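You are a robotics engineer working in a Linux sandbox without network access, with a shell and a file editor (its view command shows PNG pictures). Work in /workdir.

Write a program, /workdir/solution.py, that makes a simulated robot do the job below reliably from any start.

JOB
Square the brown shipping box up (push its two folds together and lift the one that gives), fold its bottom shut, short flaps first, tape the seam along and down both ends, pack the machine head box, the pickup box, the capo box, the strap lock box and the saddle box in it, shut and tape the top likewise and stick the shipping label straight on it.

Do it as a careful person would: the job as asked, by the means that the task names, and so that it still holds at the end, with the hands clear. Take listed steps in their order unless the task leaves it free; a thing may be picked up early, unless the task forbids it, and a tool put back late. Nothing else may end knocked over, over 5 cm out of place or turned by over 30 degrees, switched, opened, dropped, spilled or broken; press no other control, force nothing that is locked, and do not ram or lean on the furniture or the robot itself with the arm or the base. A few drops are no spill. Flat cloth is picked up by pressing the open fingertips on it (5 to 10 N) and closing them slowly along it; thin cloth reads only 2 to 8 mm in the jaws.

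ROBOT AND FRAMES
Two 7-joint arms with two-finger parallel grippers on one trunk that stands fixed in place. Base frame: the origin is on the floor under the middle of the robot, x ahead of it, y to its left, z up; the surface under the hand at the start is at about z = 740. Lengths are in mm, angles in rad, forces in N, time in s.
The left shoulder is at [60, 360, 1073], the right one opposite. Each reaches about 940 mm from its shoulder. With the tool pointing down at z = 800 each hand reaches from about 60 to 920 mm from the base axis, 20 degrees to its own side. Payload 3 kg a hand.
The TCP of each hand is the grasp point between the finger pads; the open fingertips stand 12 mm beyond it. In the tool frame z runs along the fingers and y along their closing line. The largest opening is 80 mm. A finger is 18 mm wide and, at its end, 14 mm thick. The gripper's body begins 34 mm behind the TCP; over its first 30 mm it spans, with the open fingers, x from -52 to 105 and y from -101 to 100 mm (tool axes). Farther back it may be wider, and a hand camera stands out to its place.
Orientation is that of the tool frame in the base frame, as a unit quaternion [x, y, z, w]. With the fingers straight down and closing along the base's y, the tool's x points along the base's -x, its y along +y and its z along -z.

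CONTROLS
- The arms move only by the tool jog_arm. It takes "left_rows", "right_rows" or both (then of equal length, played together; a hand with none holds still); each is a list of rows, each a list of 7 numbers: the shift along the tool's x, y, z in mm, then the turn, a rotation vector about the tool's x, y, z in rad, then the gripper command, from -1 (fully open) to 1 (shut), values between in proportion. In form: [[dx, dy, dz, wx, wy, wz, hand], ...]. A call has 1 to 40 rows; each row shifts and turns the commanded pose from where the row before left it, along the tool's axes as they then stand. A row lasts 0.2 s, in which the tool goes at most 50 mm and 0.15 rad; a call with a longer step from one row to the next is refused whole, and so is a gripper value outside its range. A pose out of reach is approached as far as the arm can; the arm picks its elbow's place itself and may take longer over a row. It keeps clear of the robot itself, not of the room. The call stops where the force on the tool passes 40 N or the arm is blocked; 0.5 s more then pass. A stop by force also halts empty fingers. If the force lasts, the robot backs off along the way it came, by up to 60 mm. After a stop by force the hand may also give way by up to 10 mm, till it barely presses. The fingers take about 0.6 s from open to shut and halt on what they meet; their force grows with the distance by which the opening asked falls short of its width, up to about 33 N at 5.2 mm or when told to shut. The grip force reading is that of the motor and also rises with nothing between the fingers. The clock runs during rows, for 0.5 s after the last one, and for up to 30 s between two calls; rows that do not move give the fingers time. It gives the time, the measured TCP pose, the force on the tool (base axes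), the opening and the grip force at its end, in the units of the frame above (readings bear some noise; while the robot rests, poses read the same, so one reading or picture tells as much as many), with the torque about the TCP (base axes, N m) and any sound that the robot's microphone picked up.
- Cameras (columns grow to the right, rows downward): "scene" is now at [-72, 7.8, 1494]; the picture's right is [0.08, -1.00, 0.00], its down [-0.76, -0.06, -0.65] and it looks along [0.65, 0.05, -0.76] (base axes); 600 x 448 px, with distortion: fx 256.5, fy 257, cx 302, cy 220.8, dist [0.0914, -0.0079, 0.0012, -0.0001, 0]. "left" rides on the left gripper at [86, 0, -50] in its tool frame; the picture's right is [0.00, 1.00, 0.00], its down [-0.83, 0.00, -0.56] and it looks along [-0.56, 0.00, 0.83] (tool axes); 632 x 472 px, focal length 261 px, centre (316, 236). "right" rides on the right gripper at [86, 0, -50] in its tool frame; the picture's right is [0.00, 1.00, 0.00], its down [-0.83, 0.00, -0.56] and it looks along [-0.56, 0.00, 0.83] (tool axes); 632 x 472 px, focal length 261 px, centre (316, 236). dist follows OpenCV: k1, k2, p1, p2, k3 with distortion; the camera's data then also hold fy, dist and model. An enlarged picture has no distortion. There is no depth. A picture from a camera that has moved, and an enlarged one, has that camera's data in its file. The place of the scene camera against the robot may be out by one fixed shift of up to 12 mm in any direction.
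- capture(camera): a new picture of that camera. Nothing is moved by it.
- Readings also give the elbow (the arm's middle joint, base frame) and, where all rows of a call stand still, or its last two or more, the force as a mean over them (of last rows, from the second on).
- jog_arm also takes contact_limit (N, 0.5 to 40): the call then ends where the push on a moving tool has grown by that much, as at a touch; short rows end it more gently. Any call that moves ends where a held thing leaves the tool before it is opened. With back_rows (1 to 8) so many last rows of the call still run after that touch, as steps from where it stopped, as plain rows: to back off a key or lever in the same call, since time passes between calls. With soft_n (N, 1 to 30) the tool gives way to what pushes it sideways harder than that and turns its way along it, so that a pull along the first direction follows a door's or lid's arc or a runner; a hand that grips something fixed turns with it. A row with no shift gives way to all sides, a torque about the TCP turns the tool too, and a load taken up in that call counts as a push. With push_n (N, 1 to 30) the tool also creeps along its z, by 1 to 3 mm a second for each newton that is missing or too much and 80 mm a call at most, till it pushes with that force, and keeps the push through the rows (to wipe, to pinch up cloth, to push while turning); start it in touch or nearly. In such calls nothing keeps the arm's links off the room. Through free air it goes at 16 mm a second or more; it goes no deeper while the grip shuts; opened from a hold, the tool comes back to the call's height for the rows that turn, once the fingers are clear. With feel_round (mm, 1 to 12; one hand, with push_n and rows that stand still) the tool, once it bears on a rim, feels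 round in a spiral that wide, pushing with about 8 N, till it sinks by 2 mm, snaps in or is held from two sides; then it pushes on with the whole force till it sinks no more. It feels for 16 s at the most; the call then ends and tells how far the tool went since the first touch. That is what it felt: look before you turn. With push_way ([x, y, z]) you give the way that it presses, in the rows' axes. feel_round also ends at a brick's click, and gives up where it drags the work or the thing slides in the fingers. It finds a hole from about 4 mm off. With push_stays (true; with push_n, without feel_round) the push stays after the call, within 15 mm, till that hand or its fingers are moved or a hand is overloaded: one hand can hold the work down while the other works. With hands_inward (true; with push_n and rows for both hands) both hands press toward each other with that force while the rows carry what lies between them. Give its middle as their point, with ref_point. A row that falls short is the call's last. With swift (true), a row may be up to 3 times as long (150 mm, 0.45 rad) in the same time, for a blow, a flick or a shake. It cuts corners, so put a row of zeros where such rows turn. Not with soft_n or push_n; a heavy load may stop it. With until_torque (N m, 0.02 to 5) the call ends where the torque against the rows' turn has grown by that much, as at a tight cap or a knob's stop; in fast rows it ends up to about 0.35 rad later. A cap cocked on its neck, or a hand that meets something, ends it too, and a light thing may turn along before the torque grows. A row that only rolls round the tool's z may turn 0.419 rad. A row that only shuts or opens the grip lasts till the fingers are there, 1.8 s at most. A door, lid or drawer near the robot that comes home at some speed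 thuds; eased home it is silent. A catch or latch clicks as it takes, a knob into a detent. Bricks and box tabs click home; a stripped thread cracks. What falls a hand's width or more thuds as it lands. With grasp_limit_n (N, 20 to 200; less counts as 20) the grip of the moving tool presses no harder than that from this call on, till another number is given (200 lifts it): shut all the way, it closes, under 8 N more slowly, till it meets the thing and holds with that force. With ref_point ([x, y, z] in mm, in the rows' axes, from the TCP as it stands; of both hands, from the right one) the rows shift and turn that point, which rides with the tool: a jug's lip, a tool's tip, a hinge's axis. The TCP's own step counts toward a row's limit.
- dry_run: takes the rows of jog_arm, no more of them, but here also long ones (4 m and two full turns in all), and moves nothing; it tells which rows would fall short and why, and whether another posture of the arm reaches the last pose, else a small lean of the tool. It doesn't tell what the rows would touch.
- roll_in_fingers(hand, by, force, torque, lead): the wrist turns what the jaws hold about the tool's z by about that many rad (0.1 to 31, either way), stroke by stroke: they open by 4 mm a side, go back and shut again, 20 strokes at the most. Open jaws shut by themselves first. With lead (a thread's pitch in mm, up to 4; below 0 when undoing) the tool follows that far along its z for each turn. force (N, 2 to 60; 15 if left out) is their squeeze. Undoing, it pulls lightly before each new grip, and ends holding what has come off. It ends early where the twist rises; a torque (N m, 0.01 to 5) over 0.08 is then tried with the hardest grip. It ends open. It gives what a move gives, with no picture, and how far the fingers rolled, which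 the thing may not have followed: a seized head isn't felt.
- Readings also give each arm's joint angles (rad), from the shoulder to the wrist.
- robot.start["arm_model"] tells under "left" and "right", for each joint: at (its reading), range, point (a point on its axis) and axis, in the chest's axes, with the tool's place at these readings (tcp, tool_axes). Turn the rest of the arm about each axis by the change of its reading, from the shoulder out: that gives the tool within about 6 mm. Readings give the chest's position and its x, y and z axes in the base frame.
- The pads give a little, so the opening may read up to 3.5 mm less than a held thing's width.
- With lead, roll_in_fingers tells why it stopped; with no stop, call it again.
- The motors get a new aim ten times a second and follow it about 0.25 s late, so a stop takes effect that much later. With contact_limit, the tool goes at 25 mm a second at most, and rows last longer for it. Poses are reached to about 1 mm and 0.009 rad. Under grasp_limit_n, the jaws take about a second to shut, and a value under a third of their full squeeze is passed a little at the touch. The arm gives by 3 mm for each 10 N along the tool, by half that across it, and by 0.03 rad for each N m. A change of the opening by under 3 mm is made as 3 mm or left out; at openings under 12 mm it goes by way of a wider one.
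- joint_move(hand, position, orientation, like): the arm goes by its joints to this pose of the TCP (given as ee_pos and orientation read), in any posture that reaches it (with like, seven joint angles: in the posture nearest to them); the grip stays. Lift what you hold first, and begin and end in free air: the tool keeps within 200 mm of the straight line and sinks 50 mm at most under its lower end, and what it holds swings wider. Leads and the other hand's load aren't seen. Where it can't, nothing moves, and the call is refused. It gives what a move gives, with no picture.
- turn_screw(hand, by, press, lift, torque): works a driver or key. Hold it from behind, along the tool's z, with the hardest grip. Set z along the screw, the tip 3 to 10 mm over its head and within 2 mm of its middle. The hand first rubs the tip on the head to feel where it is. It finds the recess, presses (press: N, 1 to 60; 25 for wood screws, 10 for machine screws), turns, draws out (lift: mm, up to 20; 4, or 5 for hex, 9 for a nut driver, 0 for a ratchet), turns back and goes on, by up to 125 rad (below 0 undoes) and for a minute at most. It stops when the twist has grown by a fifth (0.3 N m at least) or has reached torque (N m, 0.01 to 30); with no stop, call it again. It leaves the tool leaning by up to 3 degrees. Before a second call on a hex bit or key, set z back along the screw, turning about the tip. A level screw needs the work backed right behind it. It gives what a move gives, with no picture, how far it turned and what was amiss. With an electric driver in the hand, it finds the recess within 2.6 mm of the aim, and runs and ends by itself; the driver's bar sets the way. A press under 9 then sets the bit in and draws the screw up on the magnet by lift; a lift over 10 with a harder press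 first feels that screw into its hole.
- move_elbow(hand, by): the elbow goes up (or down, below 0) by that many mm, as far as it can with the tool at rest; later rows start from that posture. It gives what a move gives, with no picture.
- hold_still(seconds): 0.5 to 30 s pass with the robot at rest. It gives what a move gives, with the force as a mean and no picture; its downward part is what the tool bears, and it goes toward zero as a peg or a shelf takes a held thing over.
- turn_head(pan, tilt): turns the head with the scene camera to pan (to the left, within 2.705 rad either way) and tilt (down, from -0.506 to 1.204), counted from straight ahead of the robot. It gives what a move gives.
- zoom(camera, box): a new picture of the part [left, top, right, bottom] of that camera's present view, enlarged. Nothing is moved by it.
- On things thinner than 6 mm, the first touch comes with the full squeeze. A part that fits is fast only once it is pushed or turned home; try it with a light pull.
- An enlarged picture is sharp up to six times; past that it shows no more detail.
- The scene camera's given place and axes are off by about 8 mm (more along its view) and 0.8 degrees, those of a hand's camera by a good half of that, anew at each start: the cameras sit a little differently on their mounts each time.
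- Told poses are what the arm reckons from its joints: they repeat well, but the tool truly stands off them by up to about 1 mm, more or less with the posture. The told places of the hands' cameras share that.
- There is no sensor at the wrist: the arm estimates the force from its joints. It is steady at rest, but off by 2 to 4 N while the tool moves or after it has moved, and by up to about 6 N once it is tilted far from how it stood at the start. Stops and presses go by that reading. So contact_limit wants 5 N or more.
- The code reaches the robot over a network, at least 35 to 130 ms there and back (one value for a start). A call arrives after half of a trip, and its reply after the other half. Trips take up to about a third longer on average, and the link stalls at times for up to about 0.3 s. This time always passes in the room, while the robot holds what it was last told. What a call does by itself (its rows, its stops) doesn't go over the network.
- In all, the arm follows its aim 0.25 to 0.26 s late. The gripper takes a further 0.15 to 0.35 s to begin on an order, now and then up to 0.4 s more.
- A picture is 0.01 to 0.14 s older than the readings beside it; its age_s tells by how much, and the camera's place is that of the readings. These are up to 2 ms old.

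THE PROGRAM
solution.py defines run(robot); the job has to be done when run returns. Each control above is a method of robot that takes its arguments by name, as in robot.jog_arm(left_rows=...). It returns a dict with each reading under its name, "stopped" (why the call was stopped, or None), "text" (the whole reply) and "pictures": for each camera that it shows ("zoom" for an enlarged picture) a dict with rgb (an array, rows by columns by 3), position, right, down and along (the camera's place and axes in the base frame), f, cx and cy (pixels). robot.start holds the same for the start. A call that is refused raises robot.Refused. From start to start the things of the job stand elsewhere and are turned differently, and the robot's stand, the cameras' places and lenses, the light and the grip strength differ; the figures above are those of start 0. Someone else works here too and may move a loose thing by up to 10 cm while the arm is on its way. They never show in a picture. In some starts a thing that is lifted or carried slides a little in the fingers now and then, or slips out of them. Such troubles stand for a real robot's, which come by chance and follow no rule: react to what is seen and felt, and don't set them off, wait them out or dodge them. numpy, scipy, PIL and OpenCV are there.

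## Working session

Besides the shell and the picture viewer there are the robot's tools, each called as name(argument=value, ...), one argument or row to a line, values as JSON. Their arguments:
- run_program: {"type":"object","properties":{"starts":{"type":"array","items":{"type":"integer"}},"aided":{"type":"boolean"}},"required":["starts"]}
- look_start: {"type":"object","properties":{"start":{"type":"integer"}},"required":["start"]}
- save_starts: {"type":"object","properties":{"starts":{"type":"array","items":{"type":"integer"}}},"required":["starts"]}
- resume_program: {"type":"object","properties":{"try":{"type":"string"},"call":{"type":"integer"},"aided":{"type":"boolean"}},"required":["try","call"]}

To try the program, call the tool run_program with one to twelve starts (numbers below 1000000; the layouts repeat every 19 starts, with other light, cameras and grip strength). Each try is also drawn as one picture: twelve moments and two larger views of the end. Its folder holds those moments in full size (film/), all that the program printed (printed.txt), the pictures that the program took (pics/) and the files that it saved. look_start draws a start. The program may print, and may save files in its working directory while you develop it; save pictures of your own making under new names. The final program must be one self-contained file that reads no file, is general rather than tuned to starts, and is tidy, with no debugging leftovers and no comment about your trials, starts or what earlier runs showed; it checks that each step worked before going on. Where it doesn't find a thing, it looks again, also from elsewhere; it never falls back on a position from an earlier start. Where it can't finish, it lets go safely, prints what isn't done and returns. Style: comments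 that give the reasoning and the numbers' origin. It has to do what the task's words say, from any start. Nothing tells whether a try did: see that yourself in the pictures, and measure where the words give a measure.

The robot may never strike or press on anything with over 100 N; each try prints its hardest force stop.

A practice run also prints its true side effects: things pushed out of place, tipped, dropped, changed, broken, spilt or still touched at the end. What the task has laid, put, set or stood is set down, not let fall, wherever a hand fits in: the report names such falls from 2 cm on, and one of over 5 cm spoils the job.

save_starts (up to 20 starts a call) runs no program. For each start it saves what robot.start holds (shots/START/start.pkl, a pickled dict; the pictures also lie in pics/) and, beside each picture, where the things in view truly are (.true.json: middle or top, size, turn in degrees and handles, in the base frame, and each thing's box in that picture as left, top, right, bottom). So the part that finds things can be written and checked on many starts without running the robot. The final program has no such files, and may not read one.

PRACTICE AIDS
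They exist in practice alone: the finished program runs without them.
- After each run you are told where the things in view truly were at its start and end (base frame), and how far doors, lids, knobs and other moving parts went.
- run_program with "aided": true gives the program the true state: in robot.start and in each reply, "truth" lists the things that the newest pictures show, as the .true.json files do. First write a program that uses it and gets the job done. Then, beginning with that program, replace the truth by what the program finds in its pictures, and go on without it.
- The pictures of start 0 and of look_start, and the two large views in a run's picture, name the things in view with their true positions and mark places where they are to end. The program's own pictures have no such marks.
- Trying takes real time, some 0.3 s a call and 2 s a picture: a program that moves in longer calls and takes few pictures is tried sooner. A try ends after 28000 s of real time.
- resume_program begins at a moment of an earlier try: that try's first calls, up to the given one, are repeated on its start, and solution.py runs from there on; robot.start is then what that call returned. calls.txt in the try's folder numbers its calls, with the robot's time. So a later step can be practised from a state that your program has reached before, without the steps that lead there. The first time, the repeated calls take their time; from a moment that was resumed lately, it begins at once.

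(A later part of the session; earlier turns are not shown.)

run_program(
  starts=[1037,1038,1027,1024,1025,1026,1028,1029],
)

```text
start 1037: the program ran to its end; ended at 1114 s after 737 calls; force stops 0; side effects: none; picture: runs/124_start1037/film.png
truly, at the start (base frame, mm): brown shipping box middle [418.0, 205.0, 742.0], turned -65.0 degrees; machine head box middle [504.0, 436.0, 759.0], turned -84.0 degrees; brown shipping box inside top [378.0, 186.0, 829.0], turned -65.0 degrees; pickup box middle [370.0, 399.0, 758.0], turned 35.0 degrees; capo box middle [705.0, 399.0, 754.0], turned 84.0 degrees; strap lock box middle [655.0, 276.0, 755.0], turned -50.0 degrees; saddle box middle [691.0, -63.0, 752.0], turned 75.0 degrees; shipping label middle [489.0, -379.0, 815.0], turned -111.0 degrees; brown shipping box back wall middle [492.0, 49.0, 752.0], turned to 178.0 degrees (shut 90.0, open 0.0); brown shipping box back top flap middle [577.0, 90.0, 752.0], turned to 0.0 degrees (shut 90.0, open 0.0); brown shipping box back bottom flap middle [407.0, 9.0, 752.0], turned to 0.0 degrees (shut 90.0, open 0.0); brown shipping box front top flap middle [504.0, 245.0, 742.0], turned to 0.0 degrees (shut 90.0, open 0.0); red tape gun middle [516.0, -208.0, 769.0], turned 5.0 degrees; brown shipping box left wall middle [406.0, 231.0, 749.0], turned to 2.0 degrees (shut 90.0, open 0.0); brown shipping box left top flap middle [488.0, 270.0, 749.0], turned to 0.0 degrees (shut 90.0, open 0.0); brown shipping box front bottom flap middle [333.0, 164.0, 742.0], turned to 0.0 degrees (shut 90.0, open 0.0)
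truly, at the end (base frame, mm): brown shipping box middle [450.0, -27.0, 792.0], turned 132.0 degrees; machine head box middle [466.0, 104.0, 766.0], turned -136.0 degrees; brown shipping box inside top [516.0, 31.0, 748.0], turned 132.0 degrees; pickup box middle [588.0, -21.0, 765.0], turned 41.0 degrees; capo box middle [504.0, 24.0, 757.0], turned -138.0 degrees; strap lock box middle [505.0, 21.0, 786.0], turned -138.0 degrees; saddle box middle [506.0, 23.0, 814.0], turned -138.0 degrees; shipping label middle [495.0, 10.0, 845.0], turned 42.0 degrees
truly, parts that move: brown shipping box back wall turns from 90 (shut) to 0 (open) degrees: 178 at the start, 82.1 to 178 on the way, 90.1 at the end; brown shipping box back top flap turns from 90 (shut) to 0 (open) degrees: 0 at the start, -0.3 to 90.3 on the way, 90.2 at the end; brown shipping box back bottom flap turns from 90 (shut) to 0 (open) degrees: 0 at the start, -8.4 to 90.3 on the way, 90 at the end; brown shipping box front top flap turns from 90 (shut) to 0 (open) degrees: 0 at the start, -0.3 to 90.3 on the way, 90.2 at the end; brown shipping box left wall turns from 90 (shut) to 0 (open) degrees: 2 at the start, 2 to 97.9 on the way, 89.9 at the end; brown shipping box left top flap turns from 90 (shut) to 0 (open) degrees: 0 at the start, -1.2 to 90 on the way, 89.9 at the end; brown shipping box front bottom flap turns from 90 (shut) to 0 (open) degrees: 0 at the start, -0.1 to 90.3 on the way, 90 at the end; brown shipping box left bottom flap turns from 90 (shut) to 0 (open) degrees: 0 at the start, 0 to 90.5 on the way, 89.7 at the end
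Could not pack the strap lock box: stopped in row 3 (left hand): the held thing left the tool; the commanded pose is now the measured one.

start 1038: the program ran to its end; ended at 1174 s after 763 calls; force stops 0; side effects: none; picture: runs/124_start1038/film.png
truly, at the start (base frame, mm): brown shipping box middle [372.0, 176.0, 742.0], turned -91.0 degrees; machine head box middle [415.0, 397.0, 759.0], turned -90.0 degrees; brown shipping box inside top [327.0, 177.0, 829.0], turned -91.0 degrees; pickup box middle [320.0, 425.0, 758.0], turned 25.0 degrees; capo box middle [485.0, 365.0, 754.0], turned 77.0 degrees; strap lock box middle [664.0, 444.0, 755.0], turned 172.0 degrees; saddle box middle [632.0, 67.0, 752.0], turned 167.0 degrees; shipping label middle [584.0, -415.0, 815.0], turned -74.0 degrees; brown shipping box back top flap middle [463.0, 3.0, 752.0], turned to 0.0 degrees (shut 90.0, open 0.0); brown shipping box front top flap middle [466.0, 174.0, 742.0], turned to 0.0 degrees (shut 90.0, open 0.0); brown shipping box back wall middle [369.0, 4.0, 752.0], turned to 178.0 degrees (shut 90.0, open 0.0); brown shipping box left top flap middle [463.0, 204.0, 749.0], turned to 0.0 degrees (shut 90.0, open 0.0); red tape gun middle [428.0, -192.0, 769.0], turned -3.0 degrees; brown shipping box left wall middle [373.0, 205.0, 749.0], turned to 2.0 degrees (shut 90.0, open 0.0); brown shipping box left bottom flap middle [282.0, 207.0, 749.0], turned to 0.0 degrees (shut 90.0, open 0.0); shipping box leaflet middle [875.0, 124.0, 873.0], turned -75.0 degrees
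truly, at the end (base frame, mm): brown shipping box middle [451.0, -32.0, 792.0], turned 132.0 degrees; machine head box middle [466.0, 104.0, 766.0], turned -137.0 degrees; brown shipping box inside top [516.0, 26.0, 748.0], turned 132.0 degrees; pickup box middle [553.0, -49.0, 765.0], turned -138.0 degrees; capo box middle [504.0, 20.0, 757.0], turned -138.0 degrees; strap lock box middle [505.0, 18.0, 786.0], turned 42.0 degrees; saddle box middle [506.0, 18.0, 814.0], turned -138.0 degrees; shipping label middle [495.0, 6.0, 845.0], turned 42.0 degrees
truly, parts that move: brown shipping box back top flap turns from 90 (shut) to 0 (open) degrees: 0 at the start, 0 to 90.3 on the way, 90.2 at the end; brown shipping box front top flap turns from 90 (shut) to 0 (open) degrees: 0 at the start, -0.5 to 90.3 on the way, 90.2 at the end; brown shipping box back wall turns from 90 (shut) to 0 (open) degrees: 178 at the start, 80.2 to 178 on the way, 90.6 at the end; brown shipping box left top flap turns from 90 (shut) to 0 (open) degrees: 0 at the start, -1 to 90 on the way, 89.9 at the end; brown shipping box left wall turns from 90 (shut) to 0 (open) degrees: 2 at the start, 2 to 99.8 on the way, 89.4 at the end; brown shipping box left bottom flap turns from 90 (shut) to 0 (open) degrees: 0 at the start, 0 to 90.5 on the way, 89.7 at the end; brown shipping box back bottom flap turns from 90 (shut) to 0 (open) degrees: 0 at the start, -8.8 to 90.3 on the way, 90 at the end; brown shipping box front bottom flap turns from 90 (shut) to 0 (open) degrees: 0 at the start, 0 to 90.3 on the way, 90 at the end

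start 1027: the program ran to its end; ended at 1215 s after 816 calls; force stops 0; side effects: none; picture: runs/124_start1027/film.png
truly, at the start (base frame, mm): brown shipping box middle [463.0, 150.0, 742.0], turned -107.0 degrees; machine head box middle [660.0, 321.0, 759.0], turned 85.0 degrees; brown shipping box inside top [421.0, 163.0, 829.0], turned -107.0 degrees; pickup box middle [325.0, 374.0, 758.0], turned -93.0 degrees; capo box middle [446.0, 464.0, 754.0], turned 168.0 degrees; strap lock box middle [560.0, 340.0, 755.0], turned 90.0 degrees; saddle box middle [460.0, 362.0, 752.0], turned 95.0 degrees; shipping label middle [696.0, -353.0, 815.0], turned -79.0 degrees; brown shipping box back top flap middle [505.0, -41.0, 752.0], turned to 0.0 degrees (shut 90.0, open 0.0); brown shipping box front top flap middle [554.0, 123.0, 742.0], turned to 0.0 degrees (shut 90.0, open 0.0); brown shipping box left top flap middle [558.0, 152.0, 749.0], turned to 0.0 degrees (shut 90.0, open 0.0); red tape gun middle [444.0, -215.0, 769.0], turned -5.0 degrees; brown shipping box back wall middle [414.0, -14.0, 752.0], turned to 178.0 degrees (shut 90.0, open 0.0); shipping box leaflet middle [865.0, 185.0, 873.0], turned -107.0 degrees; brown shipping box left wall middle [472.0, 178.0, 749.0], turned to 2.0 degrees (shut 90.0, open 0.0); label feeder middle [721.0, -348.0, 777.0], turned -79.0 degrees
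truly, at the end (base frame, mm): brown shipping box middle [445.0, -36.0, 792.0], turned 132.0 degrees; machine head box middle [437.0, 79.0, 766.0], turned -138.0 degrees; brown shipping box inside top [510.0, 24.0, 748.0], turned 132.0 degrees; pickup box middle [549.0, -55.0, 765.0], turned 42.0 degrees; capo box middle [498.0, 17.0, 757.0], turned 42.0 degrees; strap lock box middle [500.0, 15.0, 786.0], turned -138.0 degrees; saddle box middle [501.0, 16.0, 814.0], turned 42.0 degrees; shipping label middle [489.0, 4.0, 845.0], turned 42.0 degrees
truly, parts that move: brown shipping box back top flap turns from 90 (shut) to 0 (open) degrees: 0 at the start, 0 to 90.3 on the way, 90.2 at the end; brown shipping box front top flap turns from 90 (shut) to 0 (open) degrees: 0 at the start, -0.7 to 90.3 on the way, 90.2 at the end; brown shipping box left top flap turns from 90 (shut) to 0 (open) degrees: 0 at the start, -0.8 to 90 on the way, 89.9 at the end; brown shipping box back wall turns from 90 (shut) to 0 (open) degrees: 178 at the start, 80.3 to 178 on the way, 90.1 at the end; brown shipping box left wall turns from 90 (shut) to 0 (open) degrees: 2 at the start, 2 to 99.7 on the way, 89.9 at the end; brown shipping box left bottom flap turns from 90 (shut) to 0 (open) degrees: 0 at the start, 0 to 90.4 on the way, 89.7 at the end; brown shipping box front bottom flap turns from 90 (shut) to 0 (open) degrees: 0 at the start, 0 to 90.3 on the way, 90 at the end; brown shipping box back bottom flap turns from 90 (shut) to 0 (open) degrees: 0 at the start, -9.3 to 90.3 on the way, 90 at the end
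Could not pack the capo box: the capo box has been moved.
Could not pack the saddle box: stopped (left hand): the held thing left the tool; the commanded pose is now the measured one.

start 1024: the program ran to its end; ended at 1184 s after 732 calls; force stops 0; side effects: none; picture: runs/124_start1024/film.png
truly, at the start (base frame, mm): brown shipping box middle [435.0, 171.0, 742.0], turned -90.0 degrees; machine head box middle [517.0, 427.0, 759.0], turned 6.0 degrees; brown shipping box inside top [390.0, 171.0, 829.0], turned -90.0 degrees; pickup box middle [394.0, 384.0, 758.0], turned 89.0 degrees; capo box middle [661.0, 376.0, 754.0], turned -173.0 degrees; strap lock box middle [610.0, 221.0, 755.0], turned 105.0 degrees; saddle box middle [696.0, 219.0, 752.0], turned -55.0 degrees; shipping label middle [580.0, -380.0, 815.0], turned -90.0 degrees; brown shipping box back top flap middle [529.0, -1.0, 752.0], turned to 0.0 degrees (shut 90.0, open 0.0); brown shipping box back wall middle [435.0, -1.0, 752.0], turned to 178.0 degrees (shut 90.0, open 0.0); brown shipping box front top flap middle [529.0, 171.0, 742.0], turned to 0.0 degrees (shut 90.0, open 0.0); brown shipping box back bottom flap middle [341.0, -1.0, 752.0], turned to 0.0 degrees (shut 90.0, open 0.0); brown shipping box left top flap middle [525.0, 200.0, 749.0], turned to 0.0 degrees (shut 90.0, open 0.0); red tape gun middle [449.0, -216.0, 769.0], turned 2.0 degrees; brown shipping box left wall middle [435.0, 200.0, 749.0], turned to 2.0 degrees (shut 90.0, open 0.0); brown shipping box left bottom flap middle [345.0, 200.0, 749.0], turned to 0.0 degrees (shut 90.0, open 0.0)
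truly, at the end (base frame, mm): brown shipping box middle [447.0, -28.0, 792.0], turned 132.0 degrees; machine head box middle [462.0, 100.0, 766.0], turned -134.0 degrees; brown shipping box inside top [512.0, 30.0, 748.0], turned 132.0 degrees; pickup box middle [586.0, -21.0, 765.0], turned 41.0 degrees; capo box middle [501.0, 24.0, 757.0], turned 41.0 degrees; strap lock box middle [504.0, 22.0, 786.0], turned -138.0 degrees; saddle box middle [502.0, 21.0, 814.0], turned 41.0 degrees; shipping label middle [492.0, 10.0, 845.0], turned 42.0 degrees
truly, parts that move: brown shipping box back top flap turns from 90 (shut) to 0 (open) degrees: 0 at the start, -0.2 to 90.3 on the way, 90.2 at the end; brown shipping box back wall turns from 90 (shut) to 0 (open) degrees: 178 at the start, 80.2 to 178 on the way, 90.2 at the end; brown shipping box front top flap turns from 90 (shut) to 0 (open) degrees: 0 at the start, -0.4 to 90.3 on the way, 90.2 at the end; brown shipping box back bottom flap turns from 90 (shut) to 0 (open) degrees: 0 at the start, -8.3 to 90.3 on the way, 90 at the end; brown shipping box left top flap turns from 90 (shut) to 0 (open) degrees: 0 at the start, -1.1 to 90 on the way, 89.9 at the end; brown shipping box left wall turns from 90 (shut) to 0 (open) degrees: 2 at the start, 2 to 99.8 on the way, 89.8 at the end; brown shipping box left bottom flap turns from 90 (shut) to 0 (open) degrees: 0 at the start, -0.2 to 90.3 on the way, 89.7 at the end; brown shipping box front bottom flap turns from 90 (shut) to 0 (open) degrees: 0 at the start, -0.4 to 90.3 on the way, 90 at the end
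Could not pack the machine head box: stopped in row 9 (left hand): the force on the tool changed by as much as was asked; the commanded pose now lies on the row's line, as far along as the tool got.

start 1025: the program ran to its end; ended at 385 s after 242 calls; force stops 0; side effects: none; picture: runs/124_start1025/film.png
truly, at the start (base frame, mm): brown shipping box middle [600.0, 176.0, 742.0], turned -78.0 degrees; machine head box middle [629.0, 375.0, 759.0], turned -90.0 degrees; brown shipping box inside top [557.0, 166.0, 829.0], turned -78.0 degrees; pickup box middle [488.0, 454.0, 758.0], turned -96.0 degrees; capo box middle [729.0, 457.0, 754.0], turned 81.0 degrees; strap lock box middle [829.0, 322.0, 755.0], turned 127.0 degrees; saddle box middle [867.0, 141.0, 752.0], turned 34.0 degrees; shipping label middle [901.0, -388.0, 815.0], turned -92.0 degrees; brown shipping box back bottom flap middle [545.0, -12.0, 752.0], turned to 0.0 degrees (shut 90.0, open 0.0); brown shipping box left bottom flap middle [506.0, 185.0, 749.0], turned to 0.0 degrees (shut 90.0, open 0.0); brown shipping box left wall middle [594.0, 204.0, 749.0], turned to 2.0 degrees (shut 90.0, open 0.0); brown shipping box front bottom flap middle [508.0, 156.0, 742.0], turned to 0.0 degrees (shut 90.0, open 0.0); brown shipping box back wall middle [637.0, 8.0, 752.0], turned to 178.0 degrees (shut 90.0, open 0.0); brown shipping box left top flap middle [683.0, 223.0, 749.0], turned to 0.0 degrees (shut 90.0, open 0.0); brown shipping box front top flap middle [693.0, 196.0, 742.0], turned to 0.0 degrees (shut 90.0, open 0.0)
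truly, at the end (base frame, mm): brown shipping box middle [549.0, 18.0, 877.0], turned -55.0 degrees; machine head box middle [629.0, 375.0, 759.0], turned -90.0 degrees; brown shipping box inside top [620.0, 68.0, 922.0], turned -55.0 degrees; pickup box middle [488.0, 454.0, 758.0], turned -96.0 degrees; capo box middle [729.0, 457.0, 754.0], turned 81.0 degrees; strap lock box middle [829.0, 322.0, 755.0], turned 127.0 degrees; saddle box middle [840.0, 200.0, 752.0], turned 1.0 degrees; shipping label middle [901.0, -388.0, 815.0], turned -92.0 degrees; brown shipping box left bottom flap middle [574.0, 131.0, 951.0], turned to 52.5 degrees (shut 90.0, open 0.0); brown shipping box left wall middle [555.0, 160.0, 877.0], turned to 87.3 degrees (shut 90.0, open 0.0)
truly, parts that move: brown shipping box back bottom flap turns from 90 (shut) to 0 (open) degrees: 0 at the start, -12.2 to 0 on the way, -1.4 at the end; brown shipping box left bottom flap turns from 90 (shut) to 0 (open) degrees: 0 at the start, -0.1 to 89.8 on the way, 52.5 at the end; brown shipping box left wall turns from 90 (shut) to 0 (open) degrees: 2 at the start, 2 to 99.3 on the way, 87.3 at the end; brown shipping box front bottom flap turns from 90 (shut) to 0 (open) degrees: 0 at the start, -3.5 to 3 on the way, 0.1 at the end; brown shipping box back wall turns from 90 (shut) to 0 (open) degrees: 178 at the start, 80.7 to 178 on the way, 92.7 at the end; brown shipping box left top flap turns from 90 (shut) to 0 (open) degrees: 0 at the start, -0.8 to 0 on the way, -0.8 at the end; brown shipping box front top flap turns from 90 (shut) to 0 (open) degrees: 0 at the start, -0.5 to 1.4 on the way, -0.5 at the end; brown shipping box back top flap turns from 90 (shut) to 0 (open) degrees: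 0 at the start, 0 to 0.5 on the way, 0.5 at the end
Could not fold its bottom shut: the long flap is not in the fingers.
Could not fold its bottom shut: no posture of the arms serves for the move.
Could not fold its bottom shut: no posture of the arms serves for the move.
Could not fold its bottom shut: no posture of the arms serves for the move.
Could not fold its bottom shut: no posture of the arms serves for the move.
Could not fold its bottom shut: no posture of the arms serves for the move.
Not done: fold its bottom shut, tape its bottom, turn it over, set it back in its place, pack the machine head box, pack the pickup box, pack the capo box, pack the strap lock box, pack the saddle box, fold its top shut, tape its top, lay the label on it, press the label down.

start 1026: the program ran to its end; ended at 1026 s after 682 calls; force stops 0; side effects: none; picture: runs/124_start1026/film.png
truly, at the start (base frame, mm): brown shipping box middle [506.0, 141.0, 742.0], turned -83.0 degrees; machine head box middle [596.0, 388.0, 759.0], turned 7.0 degrees; brown shipping box inside top [462.0, 135.0, 829.0], turned -83.0 degrees; pickup box middle [368.0, 341.0, 758.0], turned -40.0 degrees; capo box middle [478.0, 414.0, 754.0], turned -96.0 degrees; strap lock box middle [774.0, 233.0, 755.0], turned -43.0 degrees; saddle box middle [743.0, 114.0, 752.0], turned -127.0 degrees; shipping label middle [761.0, -362.0, 815.0], turned -118.0 degrees; brown shipping box back bottom flap middle [434.0, -41.0, 752.0], turned to 0.0 degrees (shut 90.0, open 0.0); brown shipping box back wall middle [527.0, -30.0, 752.0], turned to 178.0 degrees (shut 90.0, open 0.0); red tape gun middle [565.0, -212.0, 769.0], turned -1.0 degrees; brown shipping box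 back top flap middle [621.0, -18.0, 752.0], turned to 0.0 degrees (shut 90.0, open 0.0); brown shipping box front bottom flap middle [413.0, 129.0, 742.0], turned to 0.0 degrees (shut 90.0, open 0.0); brown shipping box left bottom flap middle [413.0, 159.0, 749.0], turned to 0.0 degrees (shut 90.0, open 0.0); brown shipping box left wall middle [503.0, 170.0, 749.0], turned to 2.0 degrees (shut 90.0, open 0.0); brown shipping box left top flap middle [593.0, 181.0, 749.0], turned to 0.0 degrees (shut 90.0, open 0.0)
truly, at the end (base frame, mm): brown shipping box middle [448.0, -36.0, 792.0], turned 132.0 degrees; machine head box middle [439.0, 75.0, 766.0], turned -136.0 degrees; brown shipping box inside top [513.0, 23.0, 748.0], turned 132.0 degrees; pickup box middle [584.0, -26.0, 765.0], turned 41.0 degrees; capo box middle [502.0, 17.0, 757.0], turned 41.0 degrees; strap lock box middle [504.0, 15.0, 786.0], turned 41.0 degrees; saddle box middle [504.0, 14.0, 814.0], turned 41.0 degrees; shipping label middle [492.0, 3.0, 845.0], turned 42.0 degrees
truly, parts that move: brown shipping box back bottom flap turns from 90 (shut) to 0 (open) degrees: 0 at the start, -9.2 to 90.3 on the way, 90 at the end; brown shipping box back wall turns from 90 (shut) to 0 (open) degrees: 178 at the start, 80.8 to 178 on the way, 90.1 at the end; brown shipping box back top flap turns from 90 (shut) to 0 (open) degrees: 0 at the start, -0.3 to 90.3 on the way, 90.2 at the end; brown shipping box front bottom flap turns from 90 (shut) to 0 (open) degrees: 0 at the start, 0 to 90.3 on the way, 90 at the end; brown shipping box left bottom flap turns from 90 (shut) to 0 (open) degrees: 0 at the start, -0.1 to 90.4 on the way, 89.7 at the end; brown shipping box left wall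 turns from 90 (shut) to 0 (open) degrees: 2 at the start, 2 to 99.2 on the way, 89.9 at the end; brown shipping box left top flap turns from 90 (shut) to 0 (open) degrees: 0 at the start, -1.3 to 90 on the way, 89.9 at the end; brown shipping box front top flap turns from 90 (shut) to 0 (open) degrees: 0 at the start, -0.5 to 90.3 on the way, 90.2 at the end

start 1028: the program ran to its end; ended at 1018 s after 681 calls; force stops 0; side effects: none; picture: runs/124_start1028/film.png
truly, at the start (base frame, mm): brown shipping box middle [459.0, 257.0, 742.0], turned -100.0 degrees; machine head box middle [453.0, 470.0, 759.0], turned -93.0 degrees; brown shipping box inside top [415.0, 265.0, 829.0], turned -100.0 degrees; pickup box middle [362.0, 564.0, 758.0], turned 108.0 degrees; capo box middle [572.0, 526.0, 754.0], turned 76.0 degrees; strap lock box middle [672.0, 427.0, 755.0], turned -145.0 degrees; saddle box middle [748.0, 289.0, 752.0], turned -82.0 degrees; shipping label middle [744.0, -273.0, 815.0], turned -112.0 degrees; brown shipping box back top flap middle [521.0, 71.0, 752.0], turned to 0.0 degrees (shut 90.0, open 0.0); brown shipping box back wall middle [428.0, 88.0, 752.0], turned to 178.0 degrees (shut 90.0, open 0.0); red tape gun middle [512.0, -154.0, 769.0], turned -5.0 degrees; brown shipping box left bottom flap middle [375.0, 302.0, 749.0], turned to 0.0 degrees (shut 90.0, open 0.0); brown shipping box front top flap middle [551.0, 240.0, 742.0], turned to 0.0 degrees (shut 90.0, open 0.0); brown shipping box left wall middle [464.0, 286.0, 749.0], turned to 2.0 degrees (shut 90.0, open 0.0); brown shipping box front bottom flap middle [366.0, 274.0, 742.0], turned to 0.0 degrees (shut 90.0, open 0.0); brown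 shipping box left top flap middle [553.0, 269.0, 749.0], turned to 0.0 degrees (shut 90.0, open 0.0)
truly, at the end (base frame, mm): brown shipping box middle [452.0, -13.0, 792.0], turned 135.0 degrees; machine head box middle [440.0, 100.0, 766.0], turned 43.0 degrees; pickup box middle [557.0, -29.0, 765.0], turned -135.0 degrees; capo box middle [503.0, 42.0, 757.0], turned -135.0 degrees; strap lock box middle [506.0, 40.0, 786.0], turned 45.0 degrees; saddle box middle [505.0, 39.0, 814.0], turned 45.0 degrees; shipping label middle [495.0, 27.0, 845.0], turned 45.0 degrees; brown shipping box right top flap middle [462.0, 101.0, 839.0], turned to 89.9 degrees (shut 90.0, open 0.0)
truly, parts that move: brown shipping box back top flap turns from 90 (shut) to 0 (open) degrees: 0 at the start, 0 to 90.3 on the way, 90.2 at the end; brown shipping box back wall turns from 90 (shut) to 0 (open) degrees: 178 at the start, 80.2 to 178 on the way, 90.1 at the end; brown shipping box left bottom flap turns from 90 (shut) to 0 (open) degrees: 0 at the start, 0 to 90.3 on the way, 89.7 at the end; brown shipping box front top flap turns from 90 (shut) to 0 (open) degrees: 0 at the start, -0.4 to 90.3 on the way, 90.2 at the end; brown shipping box left wall turns from 90 (shut) to 0 (open) degrees: 2 at the start, 2 to 99.8 on the way, 89.9 at the end; brown shipping box front bottom flap turns from 90 (shut) to 0 (open) degrees: 0 at the start, -0.5 to 90.3 on the way, 90 at the end; brown shipping box left top flap turns from 90 (shut) to 0 (open) degrees: 0 at the start, -0.2 to 90 on the way, 89.9 at the end; brown shipping box back bottom flap turns from 90 (shut) to 0 (open) degrees: 0 at the start, -7.4 to 90.3 on the way, 90 at the end
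Could not tape its top: stopped in row 7 (right hand): the held thing left the tool; the commanded pose is now the measured one.

start 1029: the program ran to its end; ended at 1113 s after 729 calls; force stops 1, the hardest at 40 N; side effects: none; picture: runs/124_start1029/film.png
truly, at the start (base frame, mm): brown shipping box middle [535.0, 171.0, 742.0], turned -90.0 degrees; machine head box middle [510.0, 380.0, 759.0], turned -86.0 degrees; brown shipping box inside top [490.0, 171.0, 829.0], turned -90.0 degrees; pickup box middle [407.0, 358.0, 758.0], turned 89.0 degrees; capo box middle [626.0, 448.0, 754.0], turned -21.0 degrees; strap lock box middle [722.0, 413.0, 755.0], turned -74.0 degrees; saddle box middle [731.0, 27.0, 752.0], turned -78.0 degrees; shipping label middle [680.0, -380.0, 815.0], turned -90.0 degrees; brown shipping box back wall middle [535.0, -1.0, 752.0], turned to 178.0 degrees (shut 90.0, open 0.0); brown shipping box back bottom flap middle [441.0, -1.0, 752.0], turned to 0.0 degrees (shut 90.0, open 0.0); brown shipping box back top flap middle [629.0, -1.0, 752.0], turned to 0.0 degrees (shut 90.0, open 0.0); brown shipping box left bottom flap middle [445.0, 200.0, 749.0], turned to 0.0 degrees (shut 90.0, open 0.0); brown shipping box left wall middle [535.0, 200.0, 749.0], turned to 2.0 degrees (shut 90.0, open 0.0); brown shipping box front bottom flap middle [441.0, 171.0, 742.0], turned to 0.0 degrees (shut 90.0, open 0.0); brown shipping box front top flap middle [629.0, 171.0, 742.0], turned to 0.0 degrees (shut 90.0, open 0.0); red tape gun middle [548.0, -216.0, 769.0], turned 2.0 degrees
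truly, at the end (base frame, mm): brown shipping box middle [451.0, -34.0, 792.0], turned 132.0 degrees; machine head box middle [471.0, 104.0, 766.0], turned -138.0 degrees; brown shipping box inside top [516.0, 24.0, 748.0], turned 132.0 degrees; pickup box middle [550.0, -57.0, 765.0], turned -139.0 degrees; capo box middle [505.0, 18.0, 757.0], turned 42.0 degrees; strap lock box middle [508.0, 17.0, 786.0], turned -138.0 degrees; saddle box middle [507.0, 16.0, 814.0], turned 42.0 degrees; shipping label middle [496.0, 6.0, 845.0], turned 42.0 degrees
truly, parts that move: brown shipping box back wall turns from 90 (shut) to 0 (open) degrees: 178 at the start, 79.6 to 178 on the way, 90.3 at the end; brown shipping box back bottom flap turns from 90 (shut) to 0 (open) degrees: 0 at the start, -8.6 to 90.3 on the way, 90 at the end; brown shipping box back top flap turns from 90 (shut) to 0 (open) degrees: 0 at the start, 0 to 90.2 on the way, 90.2 at the end; brown shipping box left bottom flap turns from 90 (shut) to 0 (open) degrees: 0 at the start, 0 to 90.6 on the way, 89.7 at the end; brown shipping box left wall turns from 90 (shut) to 0 (open) degrees: 2 at the start, 2 to 100.4 on the way, 89.7 at the end; brown shipping box front bottom flap turns from 90 (shut) to 0 (open) degrees: 0 at the start, -0.7 to 90.3 on the way, 90 at the end; brown shipping box front top flap turns from 90 (shut) to 0 (open) degrees: 0 at the start, -0.7 to 90.3 on the way, 90.2 at the end; brown shipping box left top flap turns from 90 (shut) to 0 (open) degrees: 0 at the start, -1 to 90 on the way, 89.9 at the end
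Could not tape its top: stopped (right hand): the force on the tool passed its limit at 40 N (the readings are from after the stop); the commanded pose is now the measured one.
```

```bash
cd /workdir && cat runs/124_start1025/printed.txt && sed -n '150,245p' runs/124_start1025/calls.txt | cut -c1-170
```

```text
Could not fold its bottom shut: the long flap is not in the fingers.
Could not fold its bottom shut: no posture of the arms serves for the move.
Could not fold its bottom shut: no posture of the arms serves for the move.
Could not fold its bottom shut: no posture of the arms serves for the move.
Could not fold its bottom shut: no posture of the arms serves for the move.
Could not fold its bottom shut: no posture of the arms serves for the move.
Not done: fold its bottom shut, tape its bottom, turn it over, set it back in its place, pack the machine head box, pack the pickup box, pack the capo box, pack the strap lock box, pack the saddle box, fold its top shut, tape its top, lay the label on it, press the label down.
150 278.7 s jog_arm
151 285.4 s jog_arm
152 286.2 s jog_arm
153 287.9 s jog_arm
154 288.9 s jog_arm
155 289.1 s zoom
156 289.2 s zoom
157 289.4 s zoom
158 290.2 s zoom
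159 290.8 s zoom
160 291.1 s zoom
161 291.4 s zoom
162 291.9 s zoom
163 292.2 s zoom
164 292.4 s zoom
165 292.7 s zoom
166 296.3 s joint_move
167 298.1 s joint_move
168 299.4 s joint_move
169 301.4 s jog_arm
170 301.5 s zoom
171 301.7 s zoom
172 301.9 s zoom
173 304.1 s jog_arm
174 306.1 s jog_arm
175 309.4 s jog_arm
176 309.5 s zoom
177 309.7 s zoom
178 309.9 s zoom
179 315.6 s jog_arm
180 321.9 s jog_arm
181 324.1 s jog_arm
182 329.2 s jog_arm
183 331.8 s jog_arm
184 333.2 s jog_arm
185 335.1 s jog_arm
186 336.7 s hold_still
187 338.3 s jog_arm
188 339.6 s jog_arm
189 340.8 s jog_arm
190 342.1 s jog_arm
191 343.3 s jog_arm
192 344.6 s jog_arm
193 346.7 s joint_move
194 348.9 s joint_move
195 350.4 s joint_move
196 352.7 s joint_move
197 354.8 s joint_move
198 355.0 s zoom
199 355.5 s zoom
200 355.8 s zoom
201 356.1 s zoom
202 356.3 s zoom
203 356.8 s zoom
204 357.1 s zoom
205 357.4 s zoom
206 360.4 s hold_still
207 360.5 s zoom
208 361.0 s zoom
209 361.2 s zoom
210 361.5 s zoom
211 361.7 s zoom
212 362.2 s zoom
213 362.5 s zoom
214 362.8 s zoom
215 366.4 s hold_still
216 366.5 s zoom
217 367.1 s zoom
218 367.4 s zoom
219 367.7 s zoom
220 368.0 s zoom
221 368.4 s zoom
222 368.7 s zoom
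223 369.0 s zoom
224 372.6 s hold_still
225 372.7 s zoom
226 373.3 s zoom
227 373.6 s zoom
228 374.0 s zoom
229 374.2 s zoom
230 374.7 s zoom
231 375.0 s zoom
232 375.2 s zoom
233 378.6 s hold_still
234 378.8 s zoom
235 379.4 s zoom
236 379.7 s zoom
237 380.0 s zoom
238 380.2 s zoom
239 380.8 s zoom
240 381.0 s zoom
241 381.3 s zoom
242 384.8 s hold_still
```

View /workdir/runs/124_start1025/film.png

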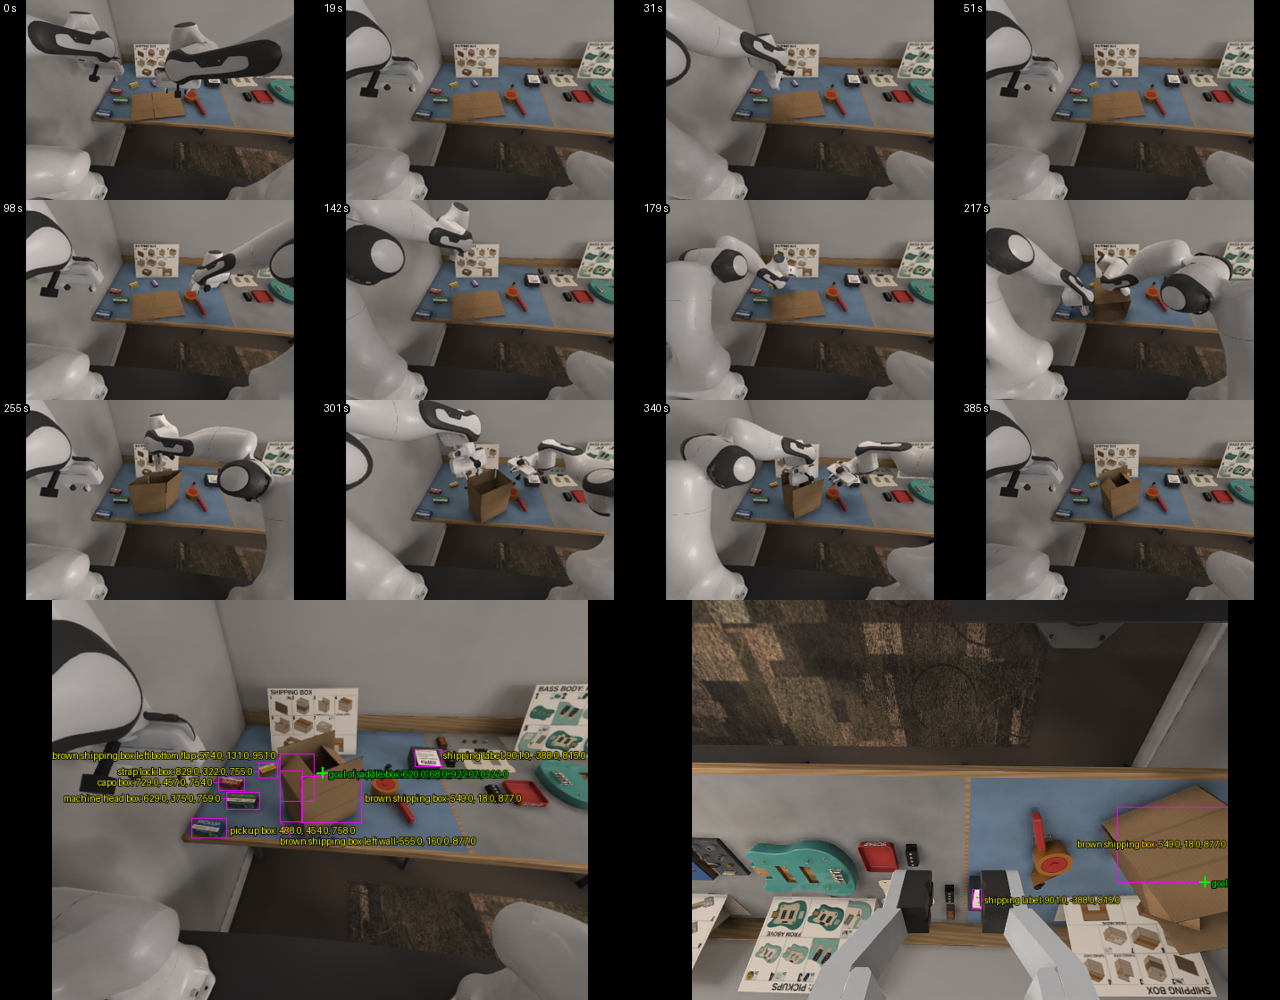

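```bash
cd /workdir && sed -n 2045,2110p solution.py && grep -n "^def folding" solution.py && ls runs/124_start1025 && ls runs/124_start1025/pics | grep png | tail -n 70 | tr '\n' ' ' && ls runs/124_start1025/film
```

```text
    def fold_flaps(self, rim):
        """Folds the upper end's flaps, the short ones first."""
        rig = self.rig
        (side,), (over, down, bend, *_) = self.approach(
            CARTON, lambda side: folding(rim, side), [(-1,), (1,)], {"left": 50, "right": 0})
        rig.move(chain([over, down]), step=25)
        if not rig.take({"left": BOARD}):
            raise Failed("the short flap is not in the fingers")
        rig.move(bend, step=8, turn=0.06)
        self.unrack(rim)
        push, hook, across, inward, roll, lift, *rest = within(self.where(CARTON), folding(rim, side))[3:]
        rig.move(push, step=8)
        rig.grip({"left": 80})
        rig.move(hook, step=10)
        rig.move(across, step=25, jaws={"right": 40})
        rig.move(inward, step=15)
        if not rig.take({"right": BOARD}):
            raise Failed("the long flap is not in the fingers")
        rig.move(roll, step=10, turn=0.06)
        rig.move(lift, step=25)
        self.expect(CARTON, solids=standing_carton(rim, upper=(85, 85, 0, 0)))
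        rig.ready({0: rest}, {}, [CARTON], stay=["right"])
        _, down, hook, leave, flat, away = rest
        rig.move(down, step=20)
        rig.move(hook, step=8)
        rig.grip({"right": 12})
        rig.move(leave, step=15)
        rig.move(flat, step=10, last=GENTLY)
        rig.move(away, step=20)
        if self.see_long_flaps(rim, AJAR) < 20:
            raise Failed("a long flap has not stayed bent")

    def unrack(self, rim):
        """Draws the end in the left hand sideways till the walls are square; the other end stays by its friction.

        The flap twists between the leaning pads as it is bent. Racked by 3 degrees, the walls jam the other flap.
        """
        seen = self.sight.look(CARTON, lambda shear: standing_carton(rim, shear, (FIRST_BEND, 0, 0, 0)), [(90,)])
        if seen:
            rack = seen.values[6] - 90
            half_way = -HALF_LONG * sin(rack) * seen.pose()[1][:, 1]
            self.rig.move({"left": [shifted(self.rig.aim["left"], 2 * half_way)]}, step=GENTLY)
            self.expect(CARTON, compose(shifted(seen.pose(), half_way), spot((0, 0, 0), rack)))
        self.expect(CARTON, solids=standing_carton(rim))

    def see_long_flaps(self, rim, expected):
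        """The lesser angle of the upper long flaps."""
        self.expect(CARTON, solids=standing_carton(rim, upper=expected))
        guesses = [expected[2:], *((angle, angle) for angle in (60, 25, 0))]
        return min(self.sight.find(CARTON, lambda *long: standing_carton(rim, upper=(*expected[:2], *long)), guesses))

    def turn_over(self):
        rig = self.rig
        now = heading(self.where(CARTON)[1][:, 0])
        (yaw,), (over, near, align, *_) = self.approach(
            CARTON, flipping, [(goal - now,) for goal in FLIP_HEADINGS], {"left": 80, "right": 80})
        rig.move(chain([over, near]), step=20)
        rig.move(align, step=4)
        # As it swings into line it also slides along its seam; clamped off its middle, it would drag on the bench.
        self.expect(CARTON, compose(self.where(CARTON), spot((0, 0, 0), yaw)))
        seen = self.sight.look(CARTON)
        level, clamp, turned, down, away = phases = within(self.where(CARTON), flipping(0))[3:]
        if not seen or rig.unfit(phases):
            raise Failed("the carton has not swung into line between the hands")
        rig.move(level, step=10)
        rig.move(clamp, step=4)
1486:def folding_short(rim, side):
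1531:def folding_long(rim, side):
1782:def folding(rim, side):
calls.txt
film
film.png
pics
printed.txt
solution.py
153_zoom.png 154_zoom.png 155_zoom.png 156_zoom.png 157_zoom.png 158_zoom.png 159_zoom.png 160_zoom.png 161_zoom.png 162_zoom.png 168_zoom.png 169_zoom.png 170_zoom.png 179_zoom.png 180_zoom.png 181_zoom.png 182_zoom.png 183_zoom.png 184_zoom.png 185_zoom.png 186_zoom.png 187_zoom.png 188_zoom.png 189_zoom.png 195_zoom.png 196_zoom.png 197_zoom.png 201_zoom.png 202_zoom.png 203_zoom.png 225_zoom.png 226_zoom.png 227_zoom.png 228_zoom.png 229_zoom.png 230_zoom.png 231_zoom.png 232_zoom.png 235_zoom.png 236_zoom.png 237_zoom.png 238_zoom.png 239_zoom.png 240_zoom.png 241_zoom.png 242_zoom.png 244_zoom.png 245_zoom.png 246_zoom.png 247_zoom.png 248_zoom.png 249_zoom.png 250_zoom.png 251_zoom.png 253_zoom.png 254_zoom.png 255_zoom.png 256_zoom.png 257_zoom.png 258_zoom.png 259_zoom.png 260_zoom.png 262_zoom.png 263_zoom.png 265_zoom.png 266_zoom.png 267_zoom.png 268_zoom.png 269_zoom.png 270_zoom.png 00_0s.png
01_19s.png
02_31s.png
03_51s.png
04_98s.png
05_142s.png
06_179s.png
07_217s.png
08_255s.png
09_301s.png
10_340s.png
11_385s.png
```

```bash
cd /workdir && sed -n 1440,1580p solution.py
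```

```text
        crease[2] = BOTTOM_RIM * sin(angle) + high * cos(angle) + 10   # the lowest edge just clears the bench
        turned.append(held(crease, angle))
    grasp, stood = held(start - 0.6 * pitch * Z, pitch), held(end, 90)
    before = shifted(grasp, -55 * rot(Z, yaw) @ Y)
    return [{"right": poses} for poses in ([before], [grasp], turned, [stood], [shifted(stood, 55 * Z)])]


def overbending(rim, shear, beyond, goal, sides):
    """Holds the standing carton by both short flaps, racks it past square and sets it down square.

    The creases spring back by about half of what they were bent, so only that makes them rest square.
    """
    def pair(pose, angle, up):
        along = rot(Z, angle) @ X
        return [compose(pose, (end * (HALF_LONG * X + BOARD / 2 * np.cross(along, Z))
                               + (rim - BOARD + FLAP - 22 + up) * Z, frame(-Z, end * side * along)))
                for end, side in zip((-1, 1), sides)]

    racked = [pair(ORIGIN, angle, 6) for angle in steps(shear, beyond, 20)]
    racked += [pair(between(ORIGIN, goal, share), beyond + (90 - beyond) * share, 6) for share in steps(0, 1, 0.25)]
    return [both([pair(ORIGIN, shear, 90)]), both([pair(ORIGIN, shear, 0)]), both(racked),
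            both([pair(goal, 90, 0)]), both([pair(goal, 90, 70)])]


def overbending_jaws(shear):
    """In a narrow carton a long flap stands close beside each short one. The finger between, 14 thick, keeps 7 off."""
    beside = (HALF_SHORT - FINGER_HALF_WIDTH) * sin(shear) / max(cos(shear), 0.5) - BOARD
    return float(np.clip(2 * (beside - 21), 20, 50))


def on_flap(crease, out, angle, along, off=BOARD):
    """A point of a flap folded in by angle: along from its crease, and off its inner face."""
    return crease + along * (cos(angle) * Z - sin(angle) * out) + off * (cos(angle) * out + sin(angle) * Z)


def end_grip(rim, angle, side, back=0.0):
    """The right hand on the end of the near long flap, its fingers along the crease."""
    crease = np.array([HALF_LONG - 13, -HALF_SHORT, rim])
    way = on_flap(0, -Y, angle, 1, 0)
    R = frame(-cos(15) * X - sin(15) * way, side * way)
    return on_flap(crease, -Y, angle, 55, BOARD / 2) - back * R[:, 2], R


FIRST_BEND = 33


def folding_short(rim, side):
    """Folds both short flaps, then the near long one over them.

    The carton is too light to stand against a crease, so one hand always holds it: the left grips its
    flap while the right folds the other, whose body then stands before the long flaps' ends as a stop.
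    The left flap is first bent in, as far as the other can pass the hand: between the long flaps it keeps
    the walls from racking under the push.
    """
    left_crease, right_crease = (np.array([end * HALF_LONG, 0, rim - BOARD]) for end in (-1, 1))
    # At this lean the left hand fits between the upright long flaps and leaves the near one room to fold.
    leaning = frame(-sin(24) * Y - cos(24) * Z, -Y)

    def left(x, height):
        return tool_at((x, 4, rim + height), leaning, TIP_EDGE)

    def hook(angle):   # with the inner face of one open finger
        x, _, z = on_flap(left_crease, -X, angle, 72)
        return left(x + 40, z - rim)

    def push(angle, off=BOARD):
        # The fingertips only have friction when about square to the flap. They push high up on it, but at
        # most 32 in from the crease, or the hand's body meets the long flaps.
        R = frame(-slope(np.clip(angle, 6, 20)), side * Z)
        point = on_flap(right_crease, X, angle, min(80, 32 / max(sin(angle), 0.1)), off)
        return tool_at(point, R, [-side * FINGER_HALF_WIDTH, 0, TIP])

    held = left(-HALF_LONG - BOARD / 2, 52)
    bent = [compose((left_crease, rot(Y, angle)), shifted(held, -left_crease)) for angle in steps(0, FIRST_BEND, 6)]
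    return [{"left": [shifted(held, 98 * Z)], "right": [push(0, 60)]},
            {"left": [held], "right": [push(0, 12)]},
            {"left": bent},
            {"right": [push(angle) for angle in steps(0, 92, 6)]},
            {"left": [hook(angle) for angle in steps(8, 48, 8)] + [left(-2, 20), left(0, -3)]},
            {"right": [shifted(push(92), 12 * Z), shifted(push(92), 30 * Z + 75 * X), end_grip(rim, 0, side, 55)]},
            {"right": [end_grip(rim, 0, side)]},
            {"right": [end_grip(rim, angle, side) for angle in steps(0, 58, 8)]},
            {"left": [left(0, 140)]}]


def holder(rim, x, y, height, outward=-X, lean=30):
    """The left hand's open fingers on the shut flaps; it leans outward, away from the other hand."""
    R = frame(-sin(lean) * outward - cos(lean) * Z, outward)
    return tool_at((x, y, rim + BOARD + height), R, TIP_EDGE * [-1, 1, 1])


def folding_long(rim, side):
    """Hooks the far long flap while the right hand holds the near one, then presses both flat.

    The pads bear little twist, so this is done close to the holding hand. Left alone, the flaps
    spring back about half way.
    """
    def at(y, height):
        return holder(rim, 56, y, height, lean=15)

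    def hook(angle, off=BOARD, up=0.0):
        _, y, z = on_flap(np.array([0, HALF_SHORT, -BOARD]), Y, angle, 75, off)
        return at(y - 40, z + up)

    return [Afresh(left=[hook(0, 16, 50)]), {"left": [hook(0, 16)]},
            {"left": [hook(angle) for angle in steps(0, 46, 8)] + [at(0, 26)]},
            {"right": [end_grip(rim, 58, side, 55)]},
            {"left": [at(0, 8), at(0, -6)]}, {"left": [at(0, 90)]}]


def holding(rim):
    """Holds both long flaps down near the end where the taping finishes; the camera hangs beyond them.

    The arm gives by 0.4 mm for each N, so the hand bears down with about 22 N.
    """
    return [{"left": [holder(rim, -66, 0, height) for height in heights]} for heights in ([90], [10, -9])]


def holding_aside(rim, x, lean):
    """Once the tape has caught both flaps, the left hand holds the carton from the far side of the gun's way."""
    return [Afresh(left=[holder(rim, x, 100, 60, Y, lean)]),
            {"left": [holder(rim, x, 66, height, Y, lean) for height in (10, -9)]}]


# The hand on the gun's handle, 4 mm clear of the roll. The pads alone cannot bear the gun's nose; at
# this pitch the handle's end comes to lie under the hand's block.
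GUN_GRIP = (np.array([-184.0, 33.0, -4.0]), rot(Y, -26) @ frame(-Z, X))
SAGGED_GRIP = compose(inverse((np.array([1.5, 0, 5.0]), rot(Y, -2.0))), GUN_GRIP)   # as measured once it is lifted
GUN_BALLS = ((0, 0, 0, 30), (-105.5, 59, 0, 62), (-46, 25, 0, 38), (-236, 33, 0, 20), (-281, 33, 0, 20))
HANDLE_WIDTH = 22.0
# Degrees that the handle has turned for each mm by which it prises the jaws open: the pads bear over 15 mm.
PRISING = 3.6

# The gun's rakes at which only the roller meets the first wall and the second, and at which the blade meets that.
NEAR_RAKE, FAR_RAKE, CUT_RAKE = 28, -76, -39
# The leaflet shows the tape half of the way down the end walls. It is pressed on at these depths; the roller
# sinks by a few mm more as the jaws give.
TAPE_STOPS = (10, 29, 47)
# The tape sticks from about 4 N on. These overlaps make 10 N on the top, and on a wall 7 N or what the jaws bear.
NEAR_GIVE, TOP_GIVE, FAR_GIVE = 11.0, 4.0, 8.0
```

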